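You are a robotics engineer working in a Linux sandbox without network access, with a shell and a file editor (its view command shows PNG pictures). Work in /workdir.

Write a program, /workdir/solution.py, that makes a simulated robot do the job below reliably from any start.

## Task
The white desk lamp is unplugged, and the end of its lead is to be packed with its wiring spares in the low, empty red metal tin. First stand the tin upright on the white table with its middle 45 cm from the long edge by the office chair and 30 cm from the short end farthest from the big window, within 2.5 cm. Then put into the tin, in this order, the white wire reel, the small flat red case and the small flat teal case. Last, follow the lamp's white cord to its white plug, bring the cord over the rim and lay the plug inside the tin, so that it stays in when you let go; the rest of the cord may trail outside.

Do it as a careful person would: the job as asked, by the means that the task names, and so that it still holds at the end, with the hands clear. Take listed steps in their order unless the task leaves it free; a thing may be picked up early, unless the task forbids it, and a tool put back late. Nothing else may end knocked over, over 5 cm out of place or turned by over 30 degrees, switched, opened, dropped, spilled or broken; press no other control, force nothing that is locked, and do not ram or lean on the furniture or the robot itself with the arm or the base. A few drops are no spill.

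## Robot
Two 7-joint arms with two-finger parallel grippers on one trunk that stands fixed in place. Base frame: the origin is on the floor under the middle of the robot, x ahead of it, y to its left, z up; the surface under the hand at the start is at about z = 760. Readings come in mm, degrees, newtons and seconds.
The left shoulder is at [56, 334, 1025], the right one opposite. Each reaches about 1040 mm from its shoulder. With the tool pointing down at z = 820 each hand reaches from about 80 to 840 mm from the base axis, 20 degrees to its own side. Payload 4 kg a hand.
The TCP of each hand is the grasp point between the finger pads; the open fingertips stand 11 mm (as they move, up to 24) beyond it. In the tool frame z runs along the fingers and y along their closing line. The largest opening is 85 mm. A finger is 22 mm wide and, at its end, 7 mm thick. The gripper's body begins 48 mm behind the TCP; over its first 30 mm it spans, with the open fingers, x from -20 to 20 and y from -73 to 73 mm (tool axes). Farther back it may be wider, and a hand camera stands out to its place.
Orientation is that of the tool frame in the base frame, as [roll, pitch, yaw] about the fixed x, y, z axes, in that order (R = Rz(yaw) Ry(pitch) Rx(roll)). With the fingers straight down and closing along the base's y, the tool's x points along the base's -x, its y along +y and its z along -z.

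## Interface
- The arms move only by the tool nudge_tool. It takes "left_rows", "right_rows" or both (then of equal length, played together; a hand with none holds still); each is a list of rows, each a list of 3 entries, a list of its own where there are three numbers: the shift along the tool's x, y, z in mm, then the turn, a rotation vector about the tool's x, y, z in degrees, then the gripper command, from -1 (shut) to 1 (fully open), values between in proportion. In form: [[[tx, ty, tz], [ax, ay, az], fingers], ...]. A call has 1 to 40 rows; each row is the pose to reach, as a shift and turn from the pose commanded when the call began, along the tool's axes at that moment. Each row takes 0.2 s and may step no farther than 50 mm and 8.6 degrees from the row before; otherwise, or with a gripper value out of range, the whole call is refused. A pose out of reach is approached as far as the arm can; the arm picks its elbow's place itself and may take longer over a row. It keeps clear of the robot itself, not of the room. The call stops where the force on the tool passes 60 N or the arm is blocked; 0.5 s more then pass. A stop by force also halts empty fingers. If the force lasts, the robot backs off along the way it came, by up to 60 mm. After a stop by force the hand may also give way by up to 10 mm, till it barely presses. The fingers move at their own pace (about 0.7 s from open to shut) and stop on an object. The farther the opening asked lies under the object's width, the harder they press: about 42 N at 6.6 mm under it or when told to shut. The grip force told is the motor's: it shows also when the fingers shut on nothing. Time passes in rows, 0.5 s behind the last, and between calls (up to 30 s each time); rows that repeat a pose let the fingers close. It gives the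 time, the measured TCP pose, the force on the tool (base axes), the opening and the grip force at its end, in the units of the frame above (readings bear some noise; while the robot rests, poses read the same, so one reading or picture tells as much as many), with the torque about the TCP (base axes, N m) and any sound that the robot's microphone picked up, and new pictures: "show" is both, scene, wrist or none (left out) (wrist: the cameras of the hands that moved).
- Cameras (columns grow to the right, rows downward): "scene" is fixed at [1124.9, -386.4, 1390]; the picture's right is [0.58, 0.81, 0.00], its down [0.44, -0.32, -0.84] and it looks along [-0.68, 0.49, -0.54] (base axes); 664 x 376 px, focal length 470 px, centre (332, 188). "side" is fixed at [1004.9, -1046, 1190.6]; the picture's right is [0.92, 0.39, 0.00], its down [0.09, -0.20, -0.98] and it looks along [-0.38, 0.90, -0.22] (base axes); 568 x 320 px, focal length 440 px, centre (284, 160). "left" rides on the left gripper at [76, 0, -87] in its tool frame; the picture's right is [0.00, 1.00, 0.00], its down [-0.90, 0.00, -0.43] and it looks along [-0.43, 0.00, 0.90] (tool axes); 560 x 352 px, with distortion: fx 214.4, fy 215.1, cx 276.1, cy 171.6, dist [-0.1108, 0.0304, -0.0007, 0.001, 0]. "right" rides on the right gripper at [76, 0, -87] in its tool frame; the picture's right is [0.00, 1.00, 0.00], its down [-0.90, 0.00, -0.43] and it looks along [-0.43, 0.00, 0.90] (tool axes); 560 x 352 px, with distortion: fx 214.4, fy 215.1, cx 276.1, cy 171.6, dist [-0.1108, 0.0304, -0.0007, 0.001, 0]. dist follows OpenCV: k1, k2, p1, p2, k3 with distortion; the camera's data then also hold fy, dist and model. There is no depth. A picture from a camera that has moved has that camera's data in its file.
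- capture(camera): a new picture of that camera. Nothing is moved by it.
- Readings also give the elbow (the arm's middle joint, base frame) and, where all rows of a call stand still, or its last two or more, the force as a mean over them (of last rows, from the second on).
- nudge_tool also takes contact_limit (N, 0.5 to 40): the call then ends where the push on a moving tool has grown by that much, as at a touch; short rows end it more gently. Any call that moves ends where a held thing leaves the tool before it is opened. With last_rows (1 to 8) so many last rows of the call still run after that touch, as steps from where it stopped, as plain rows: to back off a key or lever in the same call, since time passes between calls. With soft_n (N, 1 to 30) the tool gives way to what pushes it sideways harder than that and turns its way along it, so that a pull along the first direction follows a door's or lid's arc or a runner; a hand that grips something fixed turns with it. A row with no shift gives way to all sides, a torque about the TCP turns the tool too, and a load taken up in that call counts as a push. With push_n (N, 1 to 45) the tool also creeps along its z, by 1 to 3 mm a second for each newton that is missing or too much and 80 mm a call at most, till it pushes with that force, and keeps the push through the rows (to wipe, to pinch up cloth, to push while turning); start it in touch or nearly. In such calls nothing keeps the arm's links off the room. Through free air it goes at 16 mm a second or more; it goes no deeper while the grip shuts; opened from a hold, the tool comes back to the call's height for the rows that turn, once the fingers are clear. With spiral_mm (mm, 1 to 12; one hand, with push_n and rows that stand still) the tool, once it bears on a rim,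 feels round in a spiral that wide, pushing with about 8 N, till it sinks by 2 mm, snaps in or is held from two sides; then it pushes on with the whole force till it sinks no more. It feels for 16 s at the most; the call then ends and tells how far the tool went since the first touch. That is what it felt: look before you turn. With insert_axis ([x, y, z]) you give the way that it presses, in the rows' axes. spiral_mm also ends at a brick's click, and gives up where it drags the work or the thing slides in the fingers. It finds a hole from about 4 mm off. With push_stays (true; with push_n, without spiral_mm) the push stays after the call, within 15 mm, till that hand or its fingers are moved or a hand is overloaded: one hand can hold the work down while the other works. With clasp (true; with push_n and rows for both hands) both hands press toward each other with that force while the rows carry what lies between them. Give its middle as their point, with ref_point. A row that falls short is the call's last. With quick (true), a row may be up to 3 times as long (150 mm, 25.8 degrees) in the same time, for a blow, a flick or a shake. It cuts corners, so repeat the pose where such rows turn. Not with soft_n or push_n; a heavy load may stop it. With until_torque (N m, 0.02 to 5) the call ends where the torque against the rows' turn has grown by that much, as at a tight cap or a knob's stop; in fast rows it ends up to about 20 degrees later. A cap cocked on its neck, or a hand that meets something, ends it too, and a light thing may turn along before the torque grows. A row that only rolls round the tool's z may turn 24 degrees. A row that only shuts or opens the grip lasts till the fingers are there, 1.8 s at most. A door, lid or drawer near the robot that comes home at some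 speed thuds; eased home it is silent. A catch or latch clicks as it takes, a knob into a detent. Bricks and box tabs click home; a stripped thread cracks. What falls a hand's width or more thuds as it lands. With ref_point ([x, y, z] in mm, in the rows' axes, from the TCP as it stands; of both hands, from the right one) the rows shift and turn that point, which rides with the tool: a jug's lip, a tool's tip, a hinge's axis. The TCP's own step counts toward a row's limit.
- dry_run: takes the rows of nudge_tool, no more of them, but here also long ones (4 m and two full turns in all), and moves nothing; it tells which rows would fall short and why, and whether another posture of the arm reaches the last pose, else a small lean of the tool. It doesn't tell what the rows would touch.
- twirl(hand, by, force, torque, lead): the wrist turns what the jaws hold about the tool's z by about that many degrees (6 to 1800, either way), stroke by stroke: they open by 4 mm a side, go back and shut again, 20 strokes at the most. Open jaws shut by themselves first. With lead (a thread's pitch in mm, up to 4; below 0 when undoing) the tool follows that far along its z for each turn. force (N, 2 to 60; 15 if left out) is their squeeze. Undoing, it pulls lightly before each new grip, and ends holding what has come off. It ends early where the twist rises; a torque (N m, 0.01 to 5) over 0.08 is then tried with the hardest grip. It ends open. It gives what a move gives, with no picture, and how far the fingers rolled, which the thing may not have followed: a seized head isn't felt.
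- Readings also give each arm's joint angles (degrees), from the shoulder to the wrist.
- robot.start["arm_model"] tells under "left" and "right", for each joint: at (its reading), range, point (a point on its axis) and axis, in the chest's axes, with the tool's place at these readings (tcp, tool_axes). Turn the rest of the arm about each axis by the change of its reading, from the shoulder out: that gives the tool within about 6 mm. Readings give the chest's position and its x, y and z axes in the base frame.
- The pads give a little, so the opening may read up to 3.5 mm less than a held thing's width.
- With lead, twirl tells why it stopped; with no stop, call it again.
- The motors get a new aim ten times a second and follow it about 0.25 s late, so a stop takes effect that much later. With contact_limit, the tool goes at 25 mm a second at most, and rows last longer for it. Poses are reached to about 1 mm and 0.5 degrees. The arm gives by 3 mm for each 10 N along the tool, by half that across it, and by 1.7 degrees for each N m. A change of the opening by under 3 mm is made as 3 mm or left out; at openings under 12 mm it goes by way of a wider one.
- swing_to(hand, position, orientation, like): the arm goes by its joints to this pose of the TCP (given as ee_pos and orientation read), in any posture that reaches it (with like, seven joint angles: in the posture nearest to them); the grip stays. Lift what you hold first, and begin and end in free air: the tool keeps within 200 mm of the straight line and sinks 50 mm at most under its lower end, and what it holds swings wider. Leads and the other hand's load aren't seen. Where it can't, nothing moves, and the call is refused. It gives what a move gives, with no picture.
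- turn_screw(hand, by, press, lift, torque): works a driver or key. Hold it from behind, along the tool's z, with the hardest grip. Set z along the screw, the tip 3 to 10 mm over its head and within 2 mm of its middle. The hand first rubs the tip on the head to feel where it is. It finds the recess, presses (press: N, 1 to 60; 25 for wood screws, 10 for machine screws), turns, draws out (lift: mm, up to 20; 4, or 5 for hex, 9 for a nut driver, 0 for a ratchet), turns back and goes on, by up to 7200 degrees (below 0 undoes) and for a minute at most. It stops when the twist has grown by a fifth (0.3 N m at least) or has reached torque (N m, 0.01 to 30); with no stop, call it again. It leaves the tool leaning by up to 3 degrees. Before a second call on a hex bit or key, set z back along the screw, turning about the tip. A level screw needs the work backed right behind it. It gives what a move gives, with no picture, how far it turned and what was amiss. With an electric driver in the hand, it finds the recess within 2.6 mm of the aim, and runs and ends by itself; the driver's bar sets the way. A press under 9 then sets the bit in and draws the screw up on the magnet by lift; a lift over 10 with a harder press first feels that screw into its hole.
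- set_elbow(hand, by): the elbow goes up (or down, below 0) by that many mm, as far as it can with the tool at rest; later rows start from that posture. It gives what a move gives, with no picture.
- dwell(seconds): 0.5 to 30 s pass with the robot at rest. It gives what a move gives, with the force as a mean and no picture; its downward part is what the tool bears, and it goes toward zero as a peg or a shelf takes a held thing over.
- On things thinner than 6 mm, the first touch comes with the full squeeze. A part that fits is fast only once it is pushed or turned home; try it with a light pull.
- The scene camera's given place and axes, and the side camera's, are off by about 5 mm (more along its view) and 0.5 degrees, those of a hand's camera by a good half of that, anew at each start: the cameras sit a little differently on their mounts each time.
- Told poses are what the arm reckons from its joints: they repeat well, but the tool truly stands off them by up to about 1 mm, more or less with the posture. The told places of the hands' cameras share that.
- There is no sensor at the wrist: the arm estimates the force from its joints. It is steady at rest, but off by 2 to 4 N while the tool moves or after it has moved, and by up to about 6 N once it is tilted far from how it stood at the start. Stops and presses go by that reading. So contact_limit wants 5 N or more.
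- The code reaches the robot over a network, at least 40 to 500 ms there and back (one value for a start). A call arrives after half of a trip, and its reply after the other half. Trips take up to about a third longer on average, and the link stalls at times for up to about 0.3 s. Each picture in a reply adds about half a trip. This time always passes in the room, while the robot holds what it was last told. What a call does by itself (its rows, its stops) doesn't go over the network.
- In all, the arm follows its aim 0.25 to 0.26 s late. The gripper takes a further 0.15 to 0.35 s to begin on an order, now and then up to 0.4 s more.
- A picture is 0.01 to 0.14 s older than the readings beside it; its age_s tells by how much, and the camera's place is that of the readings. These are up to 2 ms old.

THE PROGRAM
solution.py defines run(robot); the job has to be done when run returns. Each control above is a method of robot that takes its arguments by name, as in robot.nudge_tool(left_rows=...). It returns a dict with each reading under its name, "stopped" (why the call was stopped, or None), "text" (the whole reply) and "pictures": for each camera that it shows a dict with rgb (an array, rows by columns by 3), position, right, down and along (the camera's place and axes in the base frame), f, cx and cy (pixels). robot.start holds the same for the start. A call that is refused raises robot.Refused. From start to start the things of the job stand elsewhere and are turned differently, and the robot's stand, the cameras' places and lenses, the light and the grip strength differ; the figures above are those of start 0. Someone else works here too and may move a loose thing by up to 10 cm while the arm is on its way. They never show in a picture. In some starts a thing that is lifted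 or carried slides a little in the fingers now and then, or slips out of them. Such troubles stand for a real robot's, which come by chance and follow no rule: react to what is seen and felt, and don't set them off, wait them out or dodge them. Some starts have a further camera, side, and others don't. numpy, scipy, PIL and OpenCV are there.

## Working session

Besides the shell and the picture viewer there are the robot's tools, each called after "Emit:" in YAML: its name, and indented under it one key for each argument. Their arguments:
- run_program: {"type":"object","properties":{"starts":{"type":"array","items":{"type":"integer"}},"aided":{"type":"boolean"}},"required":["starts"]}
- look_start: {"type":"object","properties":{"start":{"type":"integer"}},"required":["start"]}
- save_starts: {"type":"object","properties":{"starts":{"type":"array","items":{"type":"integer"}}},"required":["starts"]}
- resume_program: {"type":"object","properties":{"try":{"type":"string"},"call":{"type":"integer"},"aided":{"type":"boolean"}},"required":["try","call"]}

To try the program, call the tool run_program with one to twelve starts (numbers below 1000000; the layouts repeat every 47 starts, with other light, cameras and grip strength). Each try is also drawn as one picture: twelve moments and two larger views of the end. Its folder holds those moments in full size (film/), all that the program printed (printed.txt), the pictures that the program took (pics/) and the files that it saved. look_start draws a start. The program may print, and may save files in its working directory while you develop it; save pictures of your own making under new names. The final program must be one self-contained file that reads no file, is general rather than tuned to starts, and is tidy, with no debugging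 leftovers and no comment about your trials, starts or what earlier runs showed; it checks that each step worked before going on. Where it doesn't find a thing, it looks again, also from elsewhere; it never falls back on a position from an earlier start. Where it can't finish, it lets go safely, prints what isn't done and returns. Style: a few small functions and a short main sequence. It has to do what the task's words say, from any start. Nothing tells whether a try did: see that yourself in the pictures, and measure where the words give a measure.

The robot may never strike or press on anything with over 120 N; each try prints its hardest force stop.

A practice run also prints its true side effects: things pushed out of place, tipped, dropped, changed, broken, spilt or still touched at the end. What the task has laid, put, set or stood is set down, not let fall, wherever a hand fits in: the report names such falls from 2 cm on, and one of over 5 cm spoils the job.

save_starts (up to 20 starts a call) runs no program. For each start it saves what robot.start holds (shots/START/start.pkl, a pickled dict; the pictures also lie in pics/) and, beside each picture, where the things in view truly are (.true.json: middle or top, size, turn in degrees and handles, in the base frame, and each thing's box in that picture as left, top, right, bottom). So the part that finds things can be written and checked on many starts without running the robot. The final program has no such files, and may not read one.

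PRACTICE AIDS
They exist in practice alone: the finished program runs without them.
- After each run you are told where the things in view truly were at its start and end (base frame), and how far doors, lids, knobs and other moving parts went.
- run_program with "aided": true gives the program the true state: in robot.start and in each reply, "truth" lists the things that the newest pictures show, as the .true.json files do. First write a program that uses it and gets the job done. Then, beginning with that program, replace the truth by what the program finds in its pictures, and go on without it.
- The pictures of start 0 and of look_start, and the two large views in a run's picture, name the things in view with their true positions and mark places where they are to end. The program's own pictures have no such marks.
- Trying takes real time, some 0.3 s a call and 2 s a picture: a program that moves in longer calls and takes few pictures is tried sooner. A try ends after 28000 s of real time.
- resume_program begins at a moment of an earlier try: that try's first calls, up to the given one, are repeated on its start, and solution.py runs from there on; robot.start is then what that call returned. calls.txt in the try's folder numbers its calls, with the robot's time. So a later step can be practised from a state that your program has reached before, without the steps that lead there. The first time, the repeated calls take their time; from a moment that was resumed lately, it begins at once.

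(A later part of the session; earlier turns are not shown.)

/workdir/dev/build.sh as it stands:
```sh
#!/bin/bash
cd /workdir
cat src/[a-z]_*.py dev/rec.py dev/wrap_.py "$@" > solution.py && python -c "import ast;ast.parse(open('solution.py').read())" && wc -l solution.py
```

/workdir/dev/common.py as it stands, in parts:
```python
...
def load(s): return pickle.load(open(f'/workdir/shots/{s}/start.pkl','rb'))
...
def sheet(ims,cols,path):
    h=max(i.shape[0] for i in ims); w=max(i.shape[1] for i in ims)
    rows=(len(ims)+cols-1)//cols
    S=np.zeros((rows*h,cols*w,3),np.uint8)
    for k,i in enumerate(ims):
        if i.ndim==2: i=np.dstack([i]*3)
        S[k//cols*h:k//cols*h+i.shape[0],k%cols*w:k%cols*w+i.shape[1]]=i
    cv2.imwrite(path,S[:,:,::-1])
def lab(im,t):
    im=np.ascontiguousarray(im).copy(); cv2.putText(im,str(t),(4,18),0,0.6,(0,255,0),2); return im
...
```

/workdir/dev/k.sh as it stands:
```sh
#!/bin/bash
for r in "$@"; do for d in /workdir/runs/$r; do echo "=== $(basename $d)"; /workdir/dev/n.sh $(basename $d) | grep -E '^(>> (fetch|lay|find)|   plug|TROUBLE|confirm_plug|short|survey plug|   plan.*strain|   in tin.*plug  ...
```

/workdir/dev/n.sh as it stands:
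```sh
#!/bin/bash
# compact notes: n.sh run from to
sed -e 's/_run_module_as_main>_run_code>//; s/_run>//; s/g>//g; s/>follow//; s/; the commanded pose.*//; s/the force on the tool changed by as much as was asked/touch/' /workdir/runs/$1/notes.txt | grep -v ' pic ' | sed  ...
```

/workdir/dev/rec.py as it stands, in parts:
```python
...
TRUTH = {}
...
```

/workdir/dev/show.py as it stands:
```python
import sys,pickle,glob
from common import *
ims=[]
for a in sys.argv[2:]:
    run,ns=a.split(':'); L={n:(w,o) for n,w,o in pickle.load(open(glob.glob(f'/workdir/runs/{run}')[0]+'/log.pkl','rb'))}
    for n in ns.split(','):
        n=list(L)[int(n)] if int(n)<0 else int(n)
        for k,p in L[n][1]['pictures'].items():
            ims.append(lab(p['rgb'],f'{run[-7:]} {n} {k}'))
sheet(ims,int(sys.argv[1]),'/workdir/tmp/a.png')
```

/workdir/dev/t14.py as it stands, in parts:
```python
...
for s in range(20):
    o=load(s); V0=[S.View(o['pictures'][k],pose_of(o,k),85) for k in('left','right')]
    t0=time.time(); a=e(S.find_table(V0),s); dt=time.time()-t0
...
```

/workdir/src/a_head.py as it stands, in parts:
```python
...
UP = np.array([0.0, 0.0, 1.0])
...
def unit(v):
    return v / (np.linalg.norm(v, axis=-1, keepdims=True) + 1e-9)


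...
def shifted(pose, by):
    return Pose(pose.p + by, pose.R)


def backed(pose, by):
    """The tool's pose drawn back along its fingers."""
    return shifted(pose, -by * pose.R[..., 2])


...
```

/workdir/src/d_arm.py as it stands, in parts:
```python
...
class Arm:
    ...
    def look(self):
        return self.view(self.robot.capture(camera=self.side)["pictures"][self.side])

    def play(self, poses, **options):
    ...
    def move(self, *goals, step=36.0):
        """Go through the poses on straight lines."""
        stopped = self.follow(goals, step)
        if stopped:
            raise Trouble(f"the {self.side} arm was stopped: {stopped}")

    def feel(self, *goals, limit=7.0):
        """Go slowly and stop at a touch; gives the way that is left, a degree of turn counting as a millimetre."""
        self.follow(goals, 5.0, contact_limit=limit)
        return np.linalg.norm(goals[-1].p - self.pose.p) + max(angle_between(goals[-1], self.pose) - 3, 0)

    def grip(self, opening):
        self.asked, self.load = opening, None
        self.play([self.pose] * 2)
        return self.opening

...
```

```bash
cd /workdir/dev; ./k.sh '010_*' | grep -v -E '^(confirm_plug|survey|short [012]\.|>> fetch_near|>> lay_plug)' | sed -E "s/ \('left', / (/; s/\[[0-9.]+, [0-9.]+, [0-9.]+\], 'mark', //; s/reel \[.*teal case \[[^]]*\] t[0-9]+//" | cut -c1-175
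```

```text
=== 010_start10
   plug [411.4 552.2  29.5] boot -14.4 pitch -26.6 roll 2.0 up 0.9 score 211.5 err [ 1.4 -0.7  2. ] -2.4 tilt 30
   plan (66, 12.2, -17.7) side askew 17 tip 10,-0 tilt 47 lean -2 twist 31 gap 20 BERTH yaw -15 dip -15 roll -0 tilt 57 lean 0 twist 52 strain 14
short 24.6
   in tin:  plug [-5, 21, 63] t19 tin-goal [0.8 3.1] tilt 0
   plug in tin [-6.1 17.9 64.6] body [-2.8 20.1 73.2] cord [ 0.8 -0.6 -0.2] top [0.4 0.2 0.9] 225.8
=== 010_start13
   plug [185.6 875.1  32.5] boot 201.1 pitch -1.9 roll -3.1 up 1.0 score 199.7 err [ 0.7 -0.5  2. ] -2.8 tilt 1
   plan (66, 26.7, -38.8) side askew 43 tip 5,0 tilt 46 lean -41 twist 68 gap 4 BERTH yaw -90 dip 15 roll 0 tilt 21 lean 0 twist 54 strain 23
>> fetch_plug
   plan (66, 24.5, -85.6) side askew 0 tip 5,4 tilt 46 lean -41 twist 68 gap 5 strain 2
TROUBLE the fingers met something at the plug
   plug [187.1 874.1  33.8] boot 197.6 pitch -2.5 roll -6.8 up 1.0 score 205.1 err [ 0.4 -0.9  3.4] -1.1 tilt 1
   plan (60, 42.7, -49.2) side askew 43 tip 0,-4 tilt 49 lean 1 twist 7 gap -2 BERTH yaw -90 dip 15 roll 0 tilt 21 lean 0 twist 54 strain 22
>> fetch_plug
   plan (60, 42.7, -95.7) side askew 0 tip -0,-4 tilt 49 lean 1 twist 7 gap -2 strain 2
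TROUBLE the grip on the plug is 0 mm wide
   plug [209.6 911.2  30. ] boot 209.0 pitch -27.2 roll -0.5 up 0.9 score 241.5 err [-1.1 -2.6  2.5] 4.3 tilt 31
   plan (60, 31.9, -67.5) side askew 43 tip 15,4 tilt 69 lean -38 twist 53 gap -0 BERTH yaw -90 dip 15 roll 0 tilt 21 lean 0 twist 53 strain 52
>> fetch_plug
   plan (60, 31.9, -127.2) side askew 0 tip 15,4 tilt 69 lean -38 twist 53 gap -0 strain 6
   plug [180.5 690.5  28.9] boot -111.4 pitch -14.9 roll 0.1 up 1.0 score 186.3 err [-3.1 -3.4  0.7] 0.6 tilt 31
   plan (60, 5.2, 0.4) side askew 0 tip -10,0 tilt 39 lean 0 twist 22 gap 30 BERTH yaw -90 dip 15 roll 0 tilt 9 lean 0 twist 55 strain 41
short 15.9
   in tin:  plug [-21, -1, 44] t13 tin-goal [-0.2  3.6] tilt 0
   plug in tin [-22.7  -9.4  62.7] body [-21.9  -2.   56.8] cord [0.  0.6 0.8] top [ 0.1  0.8 -0.6] 255.9
=== 010_start14
TROUBLE the tin isn't as it was last seen
   plug [193.9 898.9  27.2] boot -111.6 pitch 44.5 roll 0.2 up 0.7 score 220.5 err [3.1 0.5 4.5] 0.6 tilt 44
>> fetch_plug
   plan (60, 12.3, -71.0) side askew 0 tip -10,-4 tilt 51 lean 10 twist 35 gap -1 strain 3
   plug [190.7 634.2  26.8] boot -76.2 pitch 43.4 roll 0.1 up 0.7 score 177.7 err [2.4 0.7 3.9] 2.0 tilt 45
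>> fetch_plug
   plan (60, 6.2, -39.5) side askew 0 tip -10,9 tilt 41 lean 0 twist 65 gap 30 strain 1
TROUBLE the tin isn't as it was last seen
TROUBLE the red case isn't as it was last seen
   plug [192.4 631.   26.4] boot -78.1 pitch 39.6 roll 2.2 up 0.8 score 176.0 err [2.9 1.4 3.1] 1.7 tilt 45
   plan (60, 6.1, -5.5) side askew 0 tip -10,-4 tilt 44 lean 2 twist 67 gap 23 BERTH yaw -75 dip 75 roll 0 tilt 9 lean 0 twist 70 strain 55
short 14.8
   in tin:  plug [-21, -9, 57] t86 tin-goal [18.2 10.3] tilt 0
TROUBLE the tin isn't as it was last seen
>> find_plug
   plug [713.8 620.5  19.4] boot 197.0 pitch 12.7 roll -73.4 up -0.2 score 141.7 err [ 418.7 -186.2  -35.9] 156.1 tilt 86
TROUBLE the fingers met something at the tin
TROUBLE the fingers met something at the tin
TROUBLE the fingers met something at the tin
=== 010_start18
   plug [186.8 870.9  32.7] boot 18.5 pitch 8.8 roll -0.2 up 1.0 score 258.8 err [ 1.6 -1.5  2.3] -1.6 tilt 3
   plan (66, 20.4, -36.3) side askew 38 tip 10,0 tilt 55 lean -15 twist 20 gap -0 BERTH yaw 90 dip 15 roll 0 tilt 51 lean 0 twist 55 strain 15
>> fetch_plug
   plan (72, 21.7, -71.3) end askew 0 tip -15,0 tilt 48 lean 20 twist 48 gap 12 strain 6
   plug [186.2 656.9  34.2] boot 55.5 pitch 4.6 roll -0.1 up 1.0 score 220.5 err [ 1.8 -1.1  3.8] -0.5 tilt 3
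   plan (60, 7.9, 6.9) side askew 0 tip 10,0 tilt 17 lean 0 twist 10 gap 30 BERTH yaw 90 dip 15 roll 0 tilt 27 lean 0 twist 55 strain 15
short 10.7
   in tin:  plug [-20, 7, 45] t13 tin-goal [6.6 2.8] tilt 0
   plug in tin [-24.4   4.   51.4] body [-22.3   1.9  60.4] cord [0.3 1.  0.2] top [ 0.2 -0.2  0.9] 264.6
=== 010_start3
TROUBLE the teal case isn't as it was last seen
TROUBLE the teal case isn't as it was last seen
   plug [193.2 898.4  27.3] boot -132.5 pitch 41.4 roll 9.7 up 0.7 score 263.0 err [ 1.  -0.6  2.4] 1.1 tilt 43
   plan (60, 21.4, -38.1) side askew 38 tip -10,-8 tilt 53 lean 30 twist 63 gap 4 BERTH yaw -150 dip 75 roll 135 tilt 12 lean 11 twist 130 strain 58
>> fetch_plug
   plan (54, 20.0, -85.1) side askew 0 tip -10,-4 tilt 53 lean 21 twist 50 gap 2 strain 11
   plug [187.8 648.8  23.4] boot -89.7 pitch 46.6 roll 1.9 up 0.7 score 202.3 err [ 1.2 -0.1  0.9] -0.6 tilt 45
   plan (60, 12.7, -4.7) side askew 17 tip -5,-8 tilt 19 lean 16 twist 60 gap 30 BERTH yaw -90 dip 45 roll 0 tilt 15 lean 0 twist 55 strain 46
TROUBLE the plug isn't as it was last seen
   plug [188.7 648.7  23.7] boot -94.9 pitch 47.7 roll 2.0 up 0.7 score 207.7 err [ 1.2 -0.5  1.3] -5.7 tilt 45
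   plan (60, 11.6, -3.2) side askew 0 tip -5,-8 tilt 36 lean 2 twist 45 gap 30 BERTH yaw -75 dip 60 roll -0 tilt 24 lean 0 twist 70 strain 28
short 23.9
   in tin:  plug [-20, 0, 59] t51 tin-goal [15.5 15.8] tilt 0
   plug in tin [-22.   -1.5  64.5] body [-19.7   5.6  70.4] cord [ 0.2 -0.7  0.7] top [0.2 0.7 0.6] 265.2
TROUBLE the fingers met something at the tin
TROUBLE the fingers met something at the tin
TROUBLE the tin isn't as it was last seen
TROUBLE the fingers met something at the tin
TROUBLE the fingers met something at the tin
=== 010_start7
short 3.6
   plug [201.3 797.   32.9] boot 180.1 pitch -6.7 roll -4.1 up 1.0 score 226.9 err [-0.  -0.9  2.5] 0.6 tilt 10
   plan (60, 16.2, -7.6) side askew 12 tip -5,-4 tilt 43 lean 4 twist 37 gap 14 BERTH yaw -90 dip 30 roll 0 tilt 6 lean 0 twist 55 strain 40
short 13.3
   in tin:  plug [-21, -1, 45] t13 tin-goal [0.9 2.8] tilt 0
   plug in tin [-20.1  -1.5  48.7] body [-22.5  -1.2  57.9] cord [ 0. -1.  0.] top [-0.3  0.   1. ] 253.8
=== 010_start8
TROUBLE the tin isn't as it was last seen
TROUBLE the tin isn't as it was last seen
   plug [185.6 884.7  32. ] boot -24.9 pitch 0.1 roll -0.2 up 1.0 score 205.7 err [1.8 1.  1.5] -1.9 tilt 7
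   plan (48, 27.4, -52.7) end askew 0 tip -10,-8 tilt 60 lean 0 twist 14 gap 1 BERTH yaw -15 dip 0 roll -45 tilt 15 lean 0 twist 40 strain 89
>> fetch_plug
   plan (48, 18.7, -87.4) end askew 0 tip -15,9 tilt 60 lean 0 twist 13 gap -1 strain 8
   plug [201.9 671.8  23.8] boot 25.6 pitch 48.5 roll 2.1 up 0.7 score 191.2 err [1.6 0.1 1.5] -3.0 tilt 45
   plan (30, 18.1, -3.2) sleeve askew 0 tip 34,-1 tilt 37 lean -2 twist 16 gap 30 BERTH yaw 75 dip 45 roll 0 tilt 33 lean 0 twist 39 strain 4
short 16.9
   in tin:  plug [-19, 15, 48] t41 tin-goal [-5.3 -3.7] tilt 0
   plug in tin [-21.2  13.5  48.6] body [-20.5   7.6  55.9] cord [0.3 0.7 0.6] top [ 0.1 -0.6  0.8] 242.3
=== 010_start9
short 15.8
TROUBLE the red case doesn't go down into the tin
   plug [191.1 882.4  32.1] boot 56.8 pitch -0.3 roll -2.0 up 1.0 score 238.6 err [ 1.8 -1.4  1.6] -0.2 tilt 8
   plan (60, 12.2, -40.6) side askew 12 tip -10,-8 tilt 48 lean 11 twist 22 gap -1 BERTH yaw 75 dip -15 roll 15 tilt 35 lean -14 twist 28 strain 75
>> fetch_plug
   plan (60, 8.6, -66.0) side askew 0 tip -10,-4 tilt 48 lean 11 twist 22 gap -2 strain 0
   plug [198.2 632.1  32.5] boot 101.1 pitch -13.0 roll 0.4 up 1.0 score 224.7 err [1.6 0.2 2.3] -2.0 tilt 12
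   plan (60, 5.5, -10.4) side askew 0 tip -5,-4 tilt 23 lean -0 twist 59 gap 30 BERTH yaw 105 dip -15 roll 0 tilt 21 lean 0 twist 70 strain 36
short 23.8
   in tin:  plug [-13, 15, 60] t16 tin-goal [ 0.9 -0.2] tilt 0
   plug in tin [-13.6  12.9  62.1] body [-13.5  15.4  71.3] cord [-0.2  0.9 -0.3] top [0.  0.3 1. ] 246.1
```

```bash
cd /workdir/dev; cat > last.py <<'E'
import sys,pickle,glob
from common import *
# for each run: pictures in lay_plug (over berth, at release) and first check afterwards, cropped
ims=[]
for pat in sys.argv[1:]:
  for d in sorted(glob.glob('/workdir/runs/'+pat)):
    L=pickle.load(open(d+'/log.pkl','rb'))
    for i,(n,w,o) in enumerate(L):
        if w.endswith('lay_plug>look') and L[i-1][1].endswith('lay_plug>look'):
            for n,w,o in L[i-1:i+3]:
                im=o['pictures']['left']['rgb']; ims.append(lab(cv2.resize(im[40:330,130:420],(330,330)),f'{d[-7:]} {n}'))
            while len(ims)%4: ims.append(ims[-1]*0)
sheet(ims,4 if len(ims)<=12 else 8,'/workdir/tmp/a.png')
E
python last.py '010_*'
```

```text
(no output)
```

View /workdir/tmp/a.png

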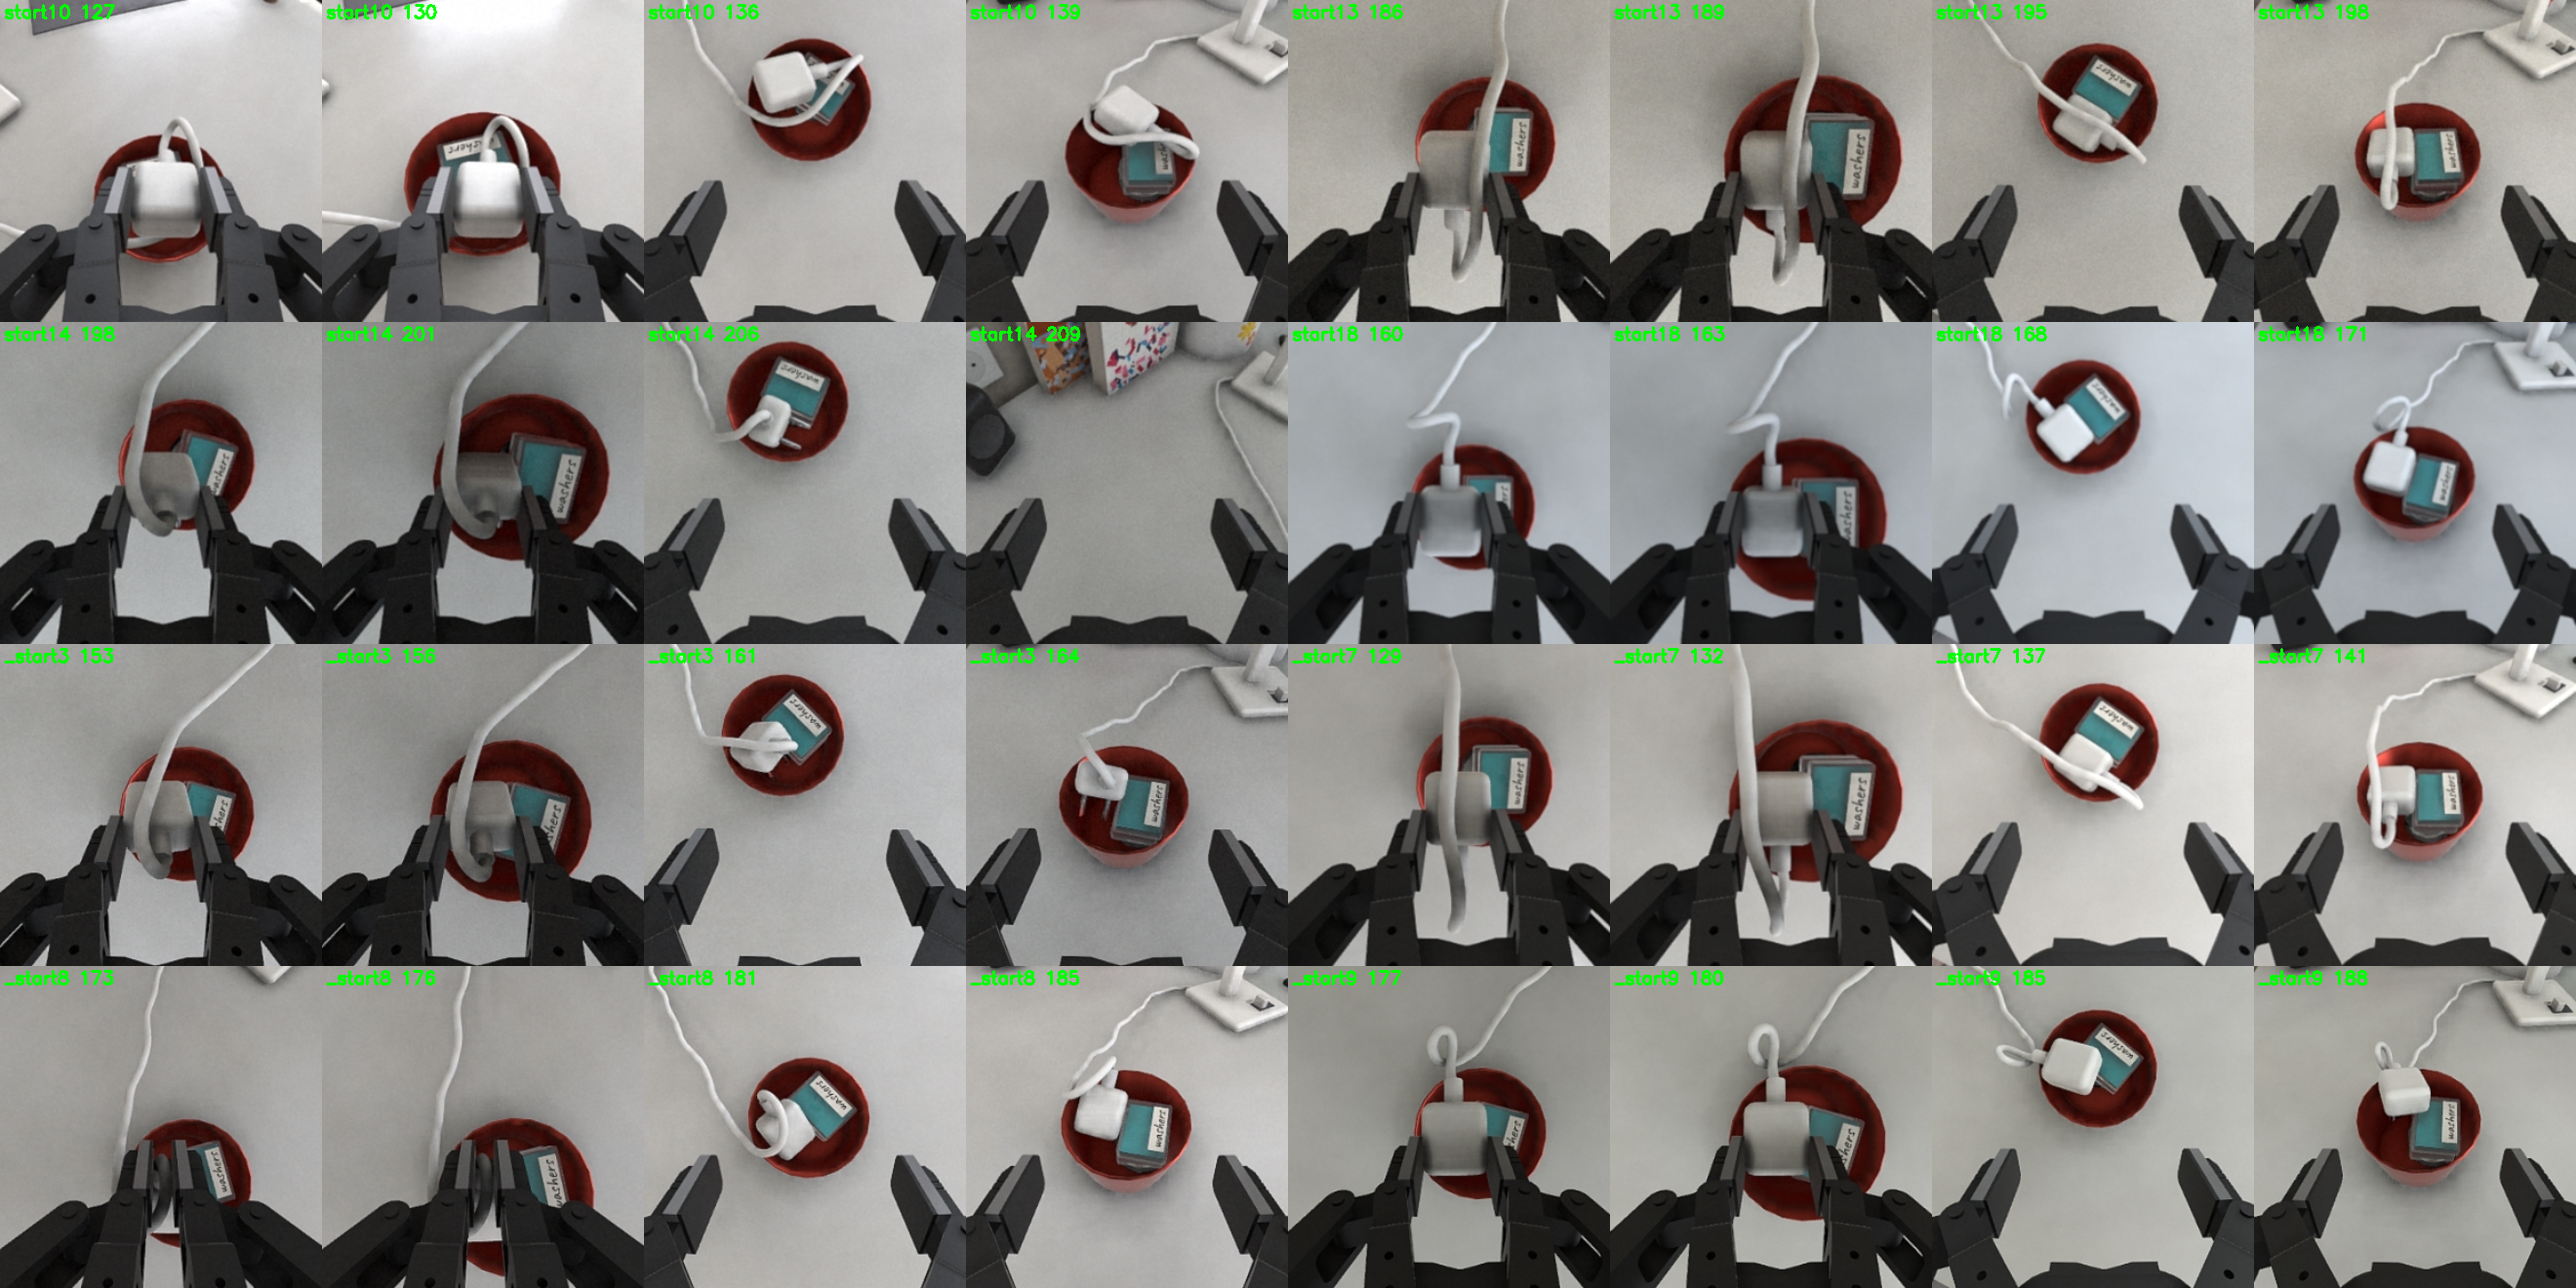

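```bash
cd /workdir/dev; cat > tr.py <<'E'
import sys,pickle,numpy as np
L=pickle.load(open(f'/workdir/runs/{sys.argv[1]}/log.pkl','rb'))
for n,w,o in L:
    if int(sys.argv[2])<=n<=int(sys.argv[3]):
        print(n,w.split('>')[-2],*[f"| {t['name'].split()[-1 if 'plug' in t['name'] else 0]} {t['centre']} y{t['yaw']} t{t['tilt']}" for t in o.get('truth',[]) if t['name'] in sys.argv[4:] or t['name'] in('scrap tin','desk lamp plug')])
E
python tr.py 010_start14 190 230; ./n.sh 010_start14 | grep -E '^(19[4-9]|20[0-6]) ' | cut -c1-200; python tr.py 010_start3 145 200;  ./n.sh 010_start3 | grep -E '^(15[0-9]|160) ' | cut -c1-200
```

```text
192 take | scrap [747.0, 68.0, 790.0] y-52.0 t0 | plug [795.0, 268.0, 776.0] y-33.0 t45
198 lay_plug | scrap [747.0, 68.0, 790.0] y-52.0 t0 | plug [731.0, 77.0, 859.0] y-42.0 t80
201 lay_plug | scrap [750.0, 72.0, 790.0] y-46.0 t0 | plug [729.0, 80.0, 819.0] y-42.0 t80
206 look_at | scrap [767.0, 81.0, 790.0] y-41.0 t0 | plug [748.0, 93.0, 817.0] y-45.0 t86
209 look_at | scrap [767.0, 81.0, 790.0] y-41.0 t0 | plug [748.0, 93.0, 817.0] y-45.0 t86
212 look_at | scrap [767.0, 81.0, 790.0] y-41.0 t0 | plug [748.0, 93.0, 817.0] y-45.0 t86
215 look_at | scrap [767.0, 81.0, 790.0] y-41.0 t0 | plug [748.0, 93.0, 817.0] y-45.0 t86
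219 look_at | scrap [767.0, 81.0, 790.0] y-41.0 t0 | plug [748.0, 93.0, 817.0] y-45.0 t86
223 look_at | scrap [767.0, 81.0, 790.0] y-41.0 t0 | plug [748.0, 93.0, 817.0] y-45.0 t86
226 look_at | scrap [767.0, 81.0, 790.0] y-41.0 t0 | plug [748.0, 93.0, 817.0] y-45.0 t86
229 look_at | scrap [767.0, 81.0, 790.0] y-41.0 t0 | plug [748.0, 93.0, 817.0] y-45.0 t86
194 work>lay_plutake>move l t 299.2 [787.5, 252.8, 828.7] [176.5, -44.1, 61.0] F [-1.0, -2.0, 0.5] w 36.3 36.4 [35, 68, 32, 54, 17, 54, -93] 1183  
195 work>lay_plutravel>move l t 300.8 [786.2, 252.6, 849.2] [176.6, -44.1, 61.0] F [-2.5, -0.1, 1.2] w 36.3 36.6 [35, 66, 32, 54, 18, 56, -91] 1195  
196 work>lay_plutravel>move l t 302.8 [729.6, 75.0, 899.4] [-179.9, -8.9, 49.2] F [2.1, -1.3, -2.9] w 36.3 35.9 [26, 67, 11, 20, -2, 91, -71] 1187  
197 work>lay_plutravel>move l t 303.6 [729.8, 75.0, 889.2] [-180.0, -9.1, 49.2] F [0.8, -0.6, -1.4] w 36.3 36.7 [26, 67, 11, 22, -2, 88, -72] 1189  
199 work>lay_plumove l t 304.4 [727.0, 77.6, 882.4] [-180.0, -9.1, 49.2] F [0.3, -1.2, -1.3] w 36.3 36.8 [27, 66, 11, 26, -1, 86, -71] 1197  
200 work>lay_plufeel l t 306.8 [727.7, 78.1, 848.0] [-179.9, -9.1, 49.3] F [-0.6, -1.9, 0.7] w 36.3 36.8 [27, 67, 11, 30, -1, 81, -72] 1190 stopped in row 9 (left hand): touch
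202 work>lay_plumove l t 308.4 [728.2, 78.5, 849.9] [-179.9, -9.1, 49.3] F [-0.8, -1.5, -1.8] w 36.3 36.2 [27, 67, 11, 30, -1, 81, -72] 1190  
203 work>lay_plulet_go>grip l t 309.6 [727.2, 78.1, 850.2] [-179.9, -9.1, 49.3] F [-1.4, -1.7, -1.1] w 44.3 0.1 [27, 67, 11, 30, -1, 81, -72] 1191  
204 work>lay_plulet_go>move l t 311.5 [721.8, 71.7, 904.7] [-179.9, -9.1, 49.3] F [-1.6, -1.2, -0.1] w 44.3 0.1 [27, 65, 11, 24, -1, 89, -72] 1201  
205 check_tin>look_at>travel>move l t 315.2 [685.8, 96.0, 904.2] [179.8, -25.5, -21.2] F [-1.5, -2.2, -0.1] w 85.3 0.0 [14, 40, -10, 82, 11, 33, -7] 1347  
147 take | scrap [787.0, 109.0, 790.0] y-25.0 t0 | plug [839.0, 323.0, 776.0] y-42.0 t45
153 lay_plug | scrap [787.0, 109.0, 790.0] y-25.0 t0 | plug [769.0, 120.0, 855.0] y-35.0 t57
156 lay_plug | scrap [786.0, 111.0, 790.0] y-25.0 t0 | plug [770.0, 122.0, 825.0] y-35.0 t57
161 look_at | scrap [799.0, 124.0, 790.0] y-34.0 t0 | plug [787.0, 140.0, 819.0] y-51.0 t51
164 look_at | scrap [799.0, 124.0, 790.0] y-34.0 t0 | plug [787.0, 140.0, 819.0] y-51.0 t51
169 look_at | scrap [799.0, 124.0, 790.0] y-34.0 t0 | plug [787.0, 140.0, 819.0] y-51.0 t51
172 take | scrap [799.0, 124.0, 790.0] y-34.0 t0 | plug [787.0, 140.0, 819.0] y-51.0 t51
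179 take | scrap [803.0, 126.0, 790.0] y-36.0 t0 | plug [788.0, 144.0, 811.0] y-58.0 t29
186 take | scrap [773.0, 143.0, 790.0] y-18.0 t0 | plug [754.0, 154.0, 809.0] y-39.0 t31
188 take | scrap [773.0, 143.0, 790.0] y-18.0 t0 | plug [754.0, 154.0, 809.0] y-39.0 t31
194 take | scrap [774.0, 142.0, 790.0] y-19.0 t0 | plug [751.0, 151.0, 809.0] y-42.0 t42
150 work>lay_plutravel>move l t 295.9 [828.7, 311.6, 850.4] [177.6, -36.4, 43.7] F [-0.1, 0.5, -4.4] w 36.5 38.1 [15, 59, 6, 58, 34, 44, -76] 1241  
151 work>lay_plutravel>move l t 297.9 [765.3, 112.1, 899.1] [-179.9, -24.4, 52.7] F [1.8, 0.6, -2.5] w 36.5 38.2 [27, 68, 3, 22, 22, 86, -80] 1181  
152 work>lay_plutravel>move l t 299.0 [763.9, 111.7, 888.8] [180.0, -23.8, 52.7] F [1.5, -0.2, -2.8] w 36.5 37.9 [27, 68, 2, 24, 21, 84, -81] 1184  
154 work>lay_plumove l t 300.6 [765.2, 114.4, 884.5] [179.9, -23.8, 52.7] F [1.2, 0.0, -4.2] w 36.5 38.5 [27, 68, 2, 25, 21, 83, -81] 1184  
155 work>lay_plufeel l t 303.2 [764.9, 113.9, 858.3] [179.8, -24.4, 52.8] F [-1.0, 0.9, -3.4] w 36.5 38.1 [28, 68, 3, 29, 22, 78, -83] 1181 stopped in row 9 (left hand): touch
157 work>lay_plumove l t 304.9 [764.0, 114.5, 858.5] [179.8, -24.3, 52.8] F [-0.5, 1.5, -5.3] w 36.5 37.9 [27, 68, 3, 30, 22, 78, -83] 1183  
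158 work>lay_plulet_go>grip l t 306.3 [764.1, 114.5, 859.8] [179.8, -24.4, 52.8] F [-2.2, 0.9, -3.9] w 45.1 0.0 [27, 68, 3, 30, 21, 78, -83] 1183  
159 work>lay_plulet_go>move l t 308.6 [750.7, 96.9, 909.8] [179.8, -24.4, 52.8] F [0.1, -0.3, -2.9] w 45.1 0.0 [29, 66, 3, 26, 21, 85, -82] 1198  
160 check_tin>look_at>travel>move l t 311.7 [721.7, 130.2, 905.6] [179.6, -25.3, -16.9] F [0.0, -0.8, -0.8] w 85.1 0.0 [4, 45, -23, 76, 26, 38, -18] 1326  
```

```bash
cd /workdir/dev; python show.py 3 010_start14:181,198,201,206,209 010_start3:161; ls ../runs/010_start14/film
```

```text
00_0s.png
01_30s.png
02_51s.png
03_75s.png
04_99s.png
05_120s.png
06_152s.png
07_180s.png
08_225s.png
09_278s.png
10_326s.png
11_393s.png
```

View /workdir/runs/010_start14/film.png

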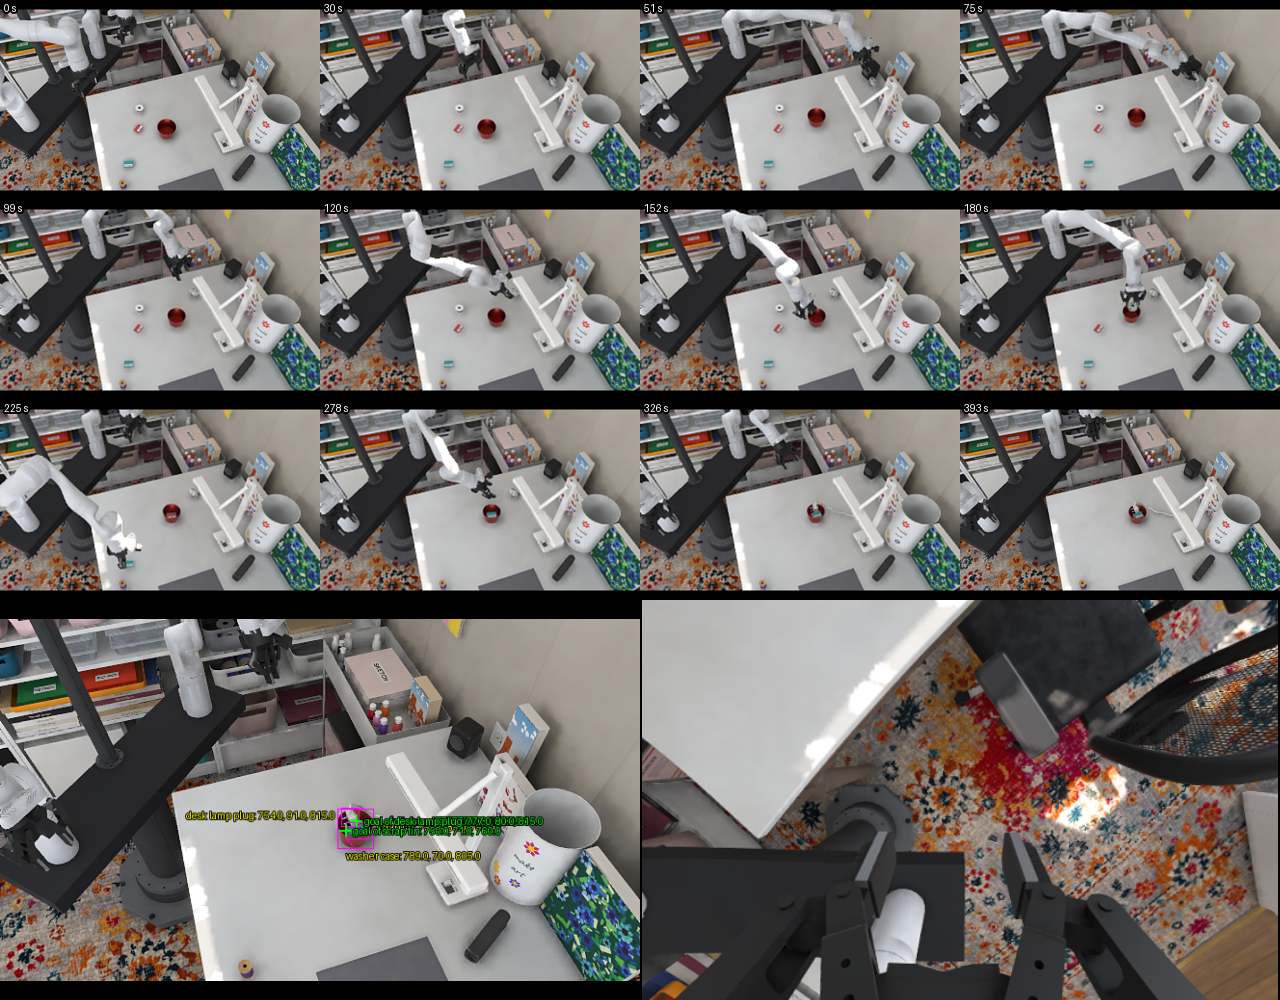

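```bash
cd /workdir/dev; python - <<'E'
import cv2,numpy as np
ims=[]
for r in ('010_start14','010_start10','010_start7'):
    im=cv2.imread(f'/workdir/runs/{r}/film.png'); ims.append(cv2.resize(im[780:890,170:600],None,fx=3,fy=3,interpolation=cv2.INTER_CUBIC))
cv2.imwrite('../tmp/a.png',np.vstack(ims))
E
```

```text
(no output)
```

View /workdir/tmp/a.png

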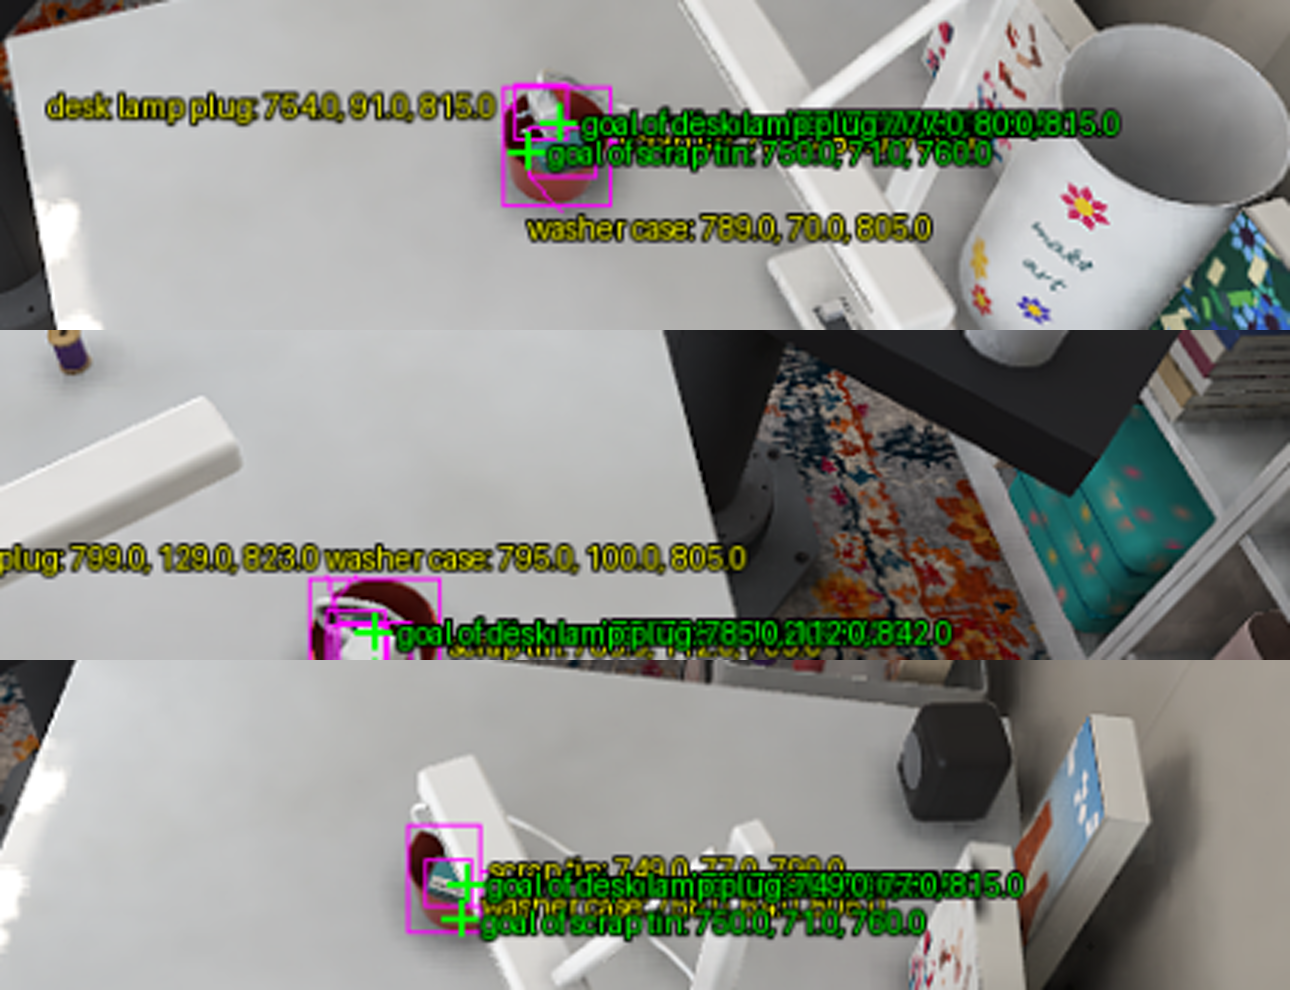

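```bash
cd /workdir/dev; cat > res2.py <<'E'
def RESUME(robot):
    arm = Arm(robot, "left"); arm.asked = 0
    def tell(tag):
        arm.look(); print(tag, *[(n, TRUTH[n]["centre"], TRUTH[n]["yaw"], TRUTH[n]["tilt"]) for n in TRUTH if n in ("tin", "plug") or "lamp" in n], np.round(arm.reading["left_ft_force"], 1))
    p0 = arm.pose; d = unit((p0.p - [1097, 162, 0]) * [1, 1, 0]); tell("start")
    for far in (20, 40, 55):
        arm.move(shifted(p0, far * d), step=6); arm.play([arm.pose] * 5); tell(far)
    arm.move(p0, step=8); tell("back")
    arm.feel(shifted(p0, [-2.5, 2.5, -54])); tell("down")
    arm.move(shifted(arm.pose, 1.5 * UP)); arm.grip(arm.opening + 8); tell("open"); arm.play([arm.pose] * 5); tell("1 s")
    arm.move(backed(arm.pose, 55), step=10); tell("up"); robot.dwell(seconds=10); tell("10 s")
E
./build.sh dev/res2.py; grep -E '^(196|197|198) ' ../runs/010_start14/calls.txt | cut -c1-150
```

```text
1354 solution.py
196 302.8 s nudge_tool
197 303.6 s nudge_tool
198 303.6 s capture
```

Emit:
resume_program:
  try: "010_start14"
  call: 197
  aided: true

```text
start 14: the program crashed; ended at 304 s after 1 calls; force stops 0; side effects: desk lamp plug is still touched; picture: runs/011_start14/film.png
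truly, at the start (base frame, mm): scrap tin middle [767.0, -34.0, 790.0], turned -53.0 degrees; art table top top [1082.0, -473.0, 760.0], turned -45.0 degrees; wire reel middle [560.0, 31.0, 770.0], turned -105.0 degrees; clip case middle [619.0, -85.0, 767.0], turned 85.0 degrees; washer case middle [680.0, -285.0, 767.0], turned 31.0 degrees; desk lamp plug middle [982.0, 460.0, 776.0], turned -67.0 degrees
truly, at the end (base frame, mm): scrap tin middle [747.0, 68.0, 790.0], turned -52.0 degrees; wire reel middle [754.0, 57.0, 774.0], turned -127.0 degrees; clip case middle [754.0, 58.0, 791.0], turned 35.0 degrees; washer case middle [756.0, 55.0, 805.0], turned 34.0 degrees; desk lamp plug middle [730.0, 77.0, 859.0], turned -42.0 degrees; desk lamp cord middle [899.0, 145.0, 824.0]; desk lamp head middle [979.0, 19.0, 1062.0], turned to -0.0 degrees (shut 0.0, open 70.0); desk lamp switch middle [1061.0, 41.0, 784.0], slid to 0.0 (shut 0.0, open 16.0); desk lamp middle [1080.0, 75.0, 980.0], turned -42.0 degrees
truly, parts that move: desk lamp head turns from 0 (shut) to 70 (open) degrees: -0 at the start, -0 to -0 on the way, -0 at the end; desk lamp switch slides from 0 (shut) to 16 (open) mm: 0 at the start, 0 to 0 on the way, 0 at the end; stapler arm turns from 0 (shut) to 9 (open) degrees: -0 at the start, -0 to -0 on the way, -0 at the end
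Traceback (most recent call last):
  File "solution.py", line 1333, in run
    try: RESUME(robot) if RESUME else _run(robot)
         ~~~~~~^^^^^^^
  File "solution.py", line 1348, in RESUME
    p0 = arm.pose; d = unit((p0.p - [1097, 162, 0]) * [1, 1, 0]); tell("start")
                                                                  ~~~~^^^^^^^^^
  File "solution.py", line 1347, in tell
    arm.look(); print(tag, *[(n, TRUTH[n]["centre"], TRUTH[n]["yaw"], TRUTH[n]["tilt"]) for n in TRUTH if n in ("tin", "plug") or "lamp" in n], np.round(arm.reading["left_ft_force"], 1))
                                                     ~~~~~~~~^^^^^^^
KeyError: 'yaw'
```

```bash
cd /workdir/dev; sed -i 's/TRUTH\[n\]\["yaw"\], TRUTH\[n\]\["tilt"\]/TRUTH[n].get("yaw"), TRUTH[n].get("tilt")/; s/or "lamp" in n/or n == "desk lamp"/' res2.py; ./build.sh dev/res2.py
```

```text
1354 solution.py
```

Emit:
resume_program:
  try: "010_start14"
  call: 197
  aided: true

```text
start 14: the program ran to its end; ended at 334 s after 23 calls; force stops 0; side effects: none; picture: runs/012_start14/film.png
truly, at the start (base frame, mm): scrap tin middle [767.0, -34.0, 790.0], turned -53.0 degrees; art table top top [1082.0, -473.0, 760.0], turned -45.0 degrees; wire reel middle [560.0, 31.0, 770.0], turned -105.0 degrees; clip case middle [619.0, -85.0, 767.0], turned 85.0 degrees; washer case middle [680.0, -285.0, 767.0], turned 31.0 degrees; desk lamp plug middle [982.0, 460.0, 776.0], turned -67.0 degrees
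truly, at the end (base frame, mm): scrap tin middle [747.0, 68.0, 790.0], turned -52.0 degrees; wire reel middle [754.0, 58.0, 774.0], turned -127.0 degrees; clip case middle [755.0, 58.0, 791.0], turned 34.0 degrees; washer case middle [756.0, 56.0, 805.0], turned 35.0 degrees; desk lamp plug middle [741.0, 84.0, 813.0], turned 24.0 degrees; desk lamp cord middle [852.0, 152.0, 779.0]; desk lamp head middle [978.0, -10.0, 1062.0], turned to -0.0 degrees (shut 0.0, open 70.0); desk lamp middle [1060.0, 71.0, 980.0], turned -27.0 degrees; desk lamp switch middle [1051.0, 33.0, 784.0], slid to 0.0 (shut 0.0, open 16.0)
truly, parts that move: desk lamp head turns from 0 (shut) to 70 (open) degrees: -0 at the start, -0 to -0 on the way, -0 at the end; desk lamp switch slides from 0 (shut) to 16 (open) mm: 0 at the start, 0 to 0 on the way, 0 at the end
start ('tin', [747.0, 68.0, 790.0], -52.0, 0) ('plug', [731.0, 77.0, 859.0], -42.0, 80) ('desk lamp', [1080.0, 75.0, 980.0], -42.0, 0) [ 0.8 -0.6 -1.4]
20 ('tin', [747.0, 68.0, 790.0], -52.0, 0) ('plug', [711.0, 73.0, 858.0], -42.0, 80) ('desk lamp', [1079.0, 75.0, 980.0], -42.0, 0) [ 2.2 -0.6 -3.2]
40 ('tin', [747.0, 68.0, 790.0], -52.0, 0) ('plug', [691.0, 68.0, 860.0], -42.0, 80) ('desk lamp', [1060.0, 71.0, 980.0], -27.0, 0) [-0.4 -1.6 -2.1]
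55 ('tin', [747.0, 68.0, 790.0], -52.0, 0) ('plug', [677.0, 64.0, 860.0], -42.0, 80) ('desk lamp', [1060.0, 71.0, 980.0], -27.0, 0) [ 1.5 -0.8 -1.4]
back ('tin', [747.0, 68.0, 790.0], -52.0, 0) ('plug', [731.0, 77.0, 860.0], -42.0, 80) ('desk lamp', [1060.0, 71.0, 980.0], -27.0, 0) [-1.9 -2.   0. ]
down ('tin', [747.0, 68.0, 790.0], -52.0, 0) ('plug', [729.0, 78.0, 833.0], -42.0, 80) ('desk lamp', [1060.0, 71.0, 980.0], -27.0, 0) [-1.4 -1.1  2.1]
open ('tin', [747.0, 68.0, 790.0], -52.0, 0) ('plug', [740.0, 80.0, 830.0], 0.0, 84) ('desk lamp', [1060.0, 71.0, 980.0], -27.0, 0) [-0.9 -1.4  1.2]
1 s ('tin', [747.0, 68.0, 790.0], -52.0, 0) ('plug', [740.0, 80.0, 830.0], 0.0, 84) ('desk lamp', [1060.0, 71.0, 980.0], -27.0, 0) [-0.9 -1.4  1.2]
up ('tin', [747.0, 68.0, 790.0], -52.0, 0) ('plug', [741.0, 84.0, 813.0], 24.0, 103) ('desk lamp', [1060.0, 71.0, 980.0], -27.0, 0) [-1.2 -0.5  0.2]
10 s ('tin', [747.0, 68.0, 790.0], -52.0, 0) ('plug', [741.0, 84.0, 813.0], 24.0, 103) ('desk lamp', [1060.0, 71.0, 980.0], -27.0, 0) [-1.2 -0.5  0.2]
```

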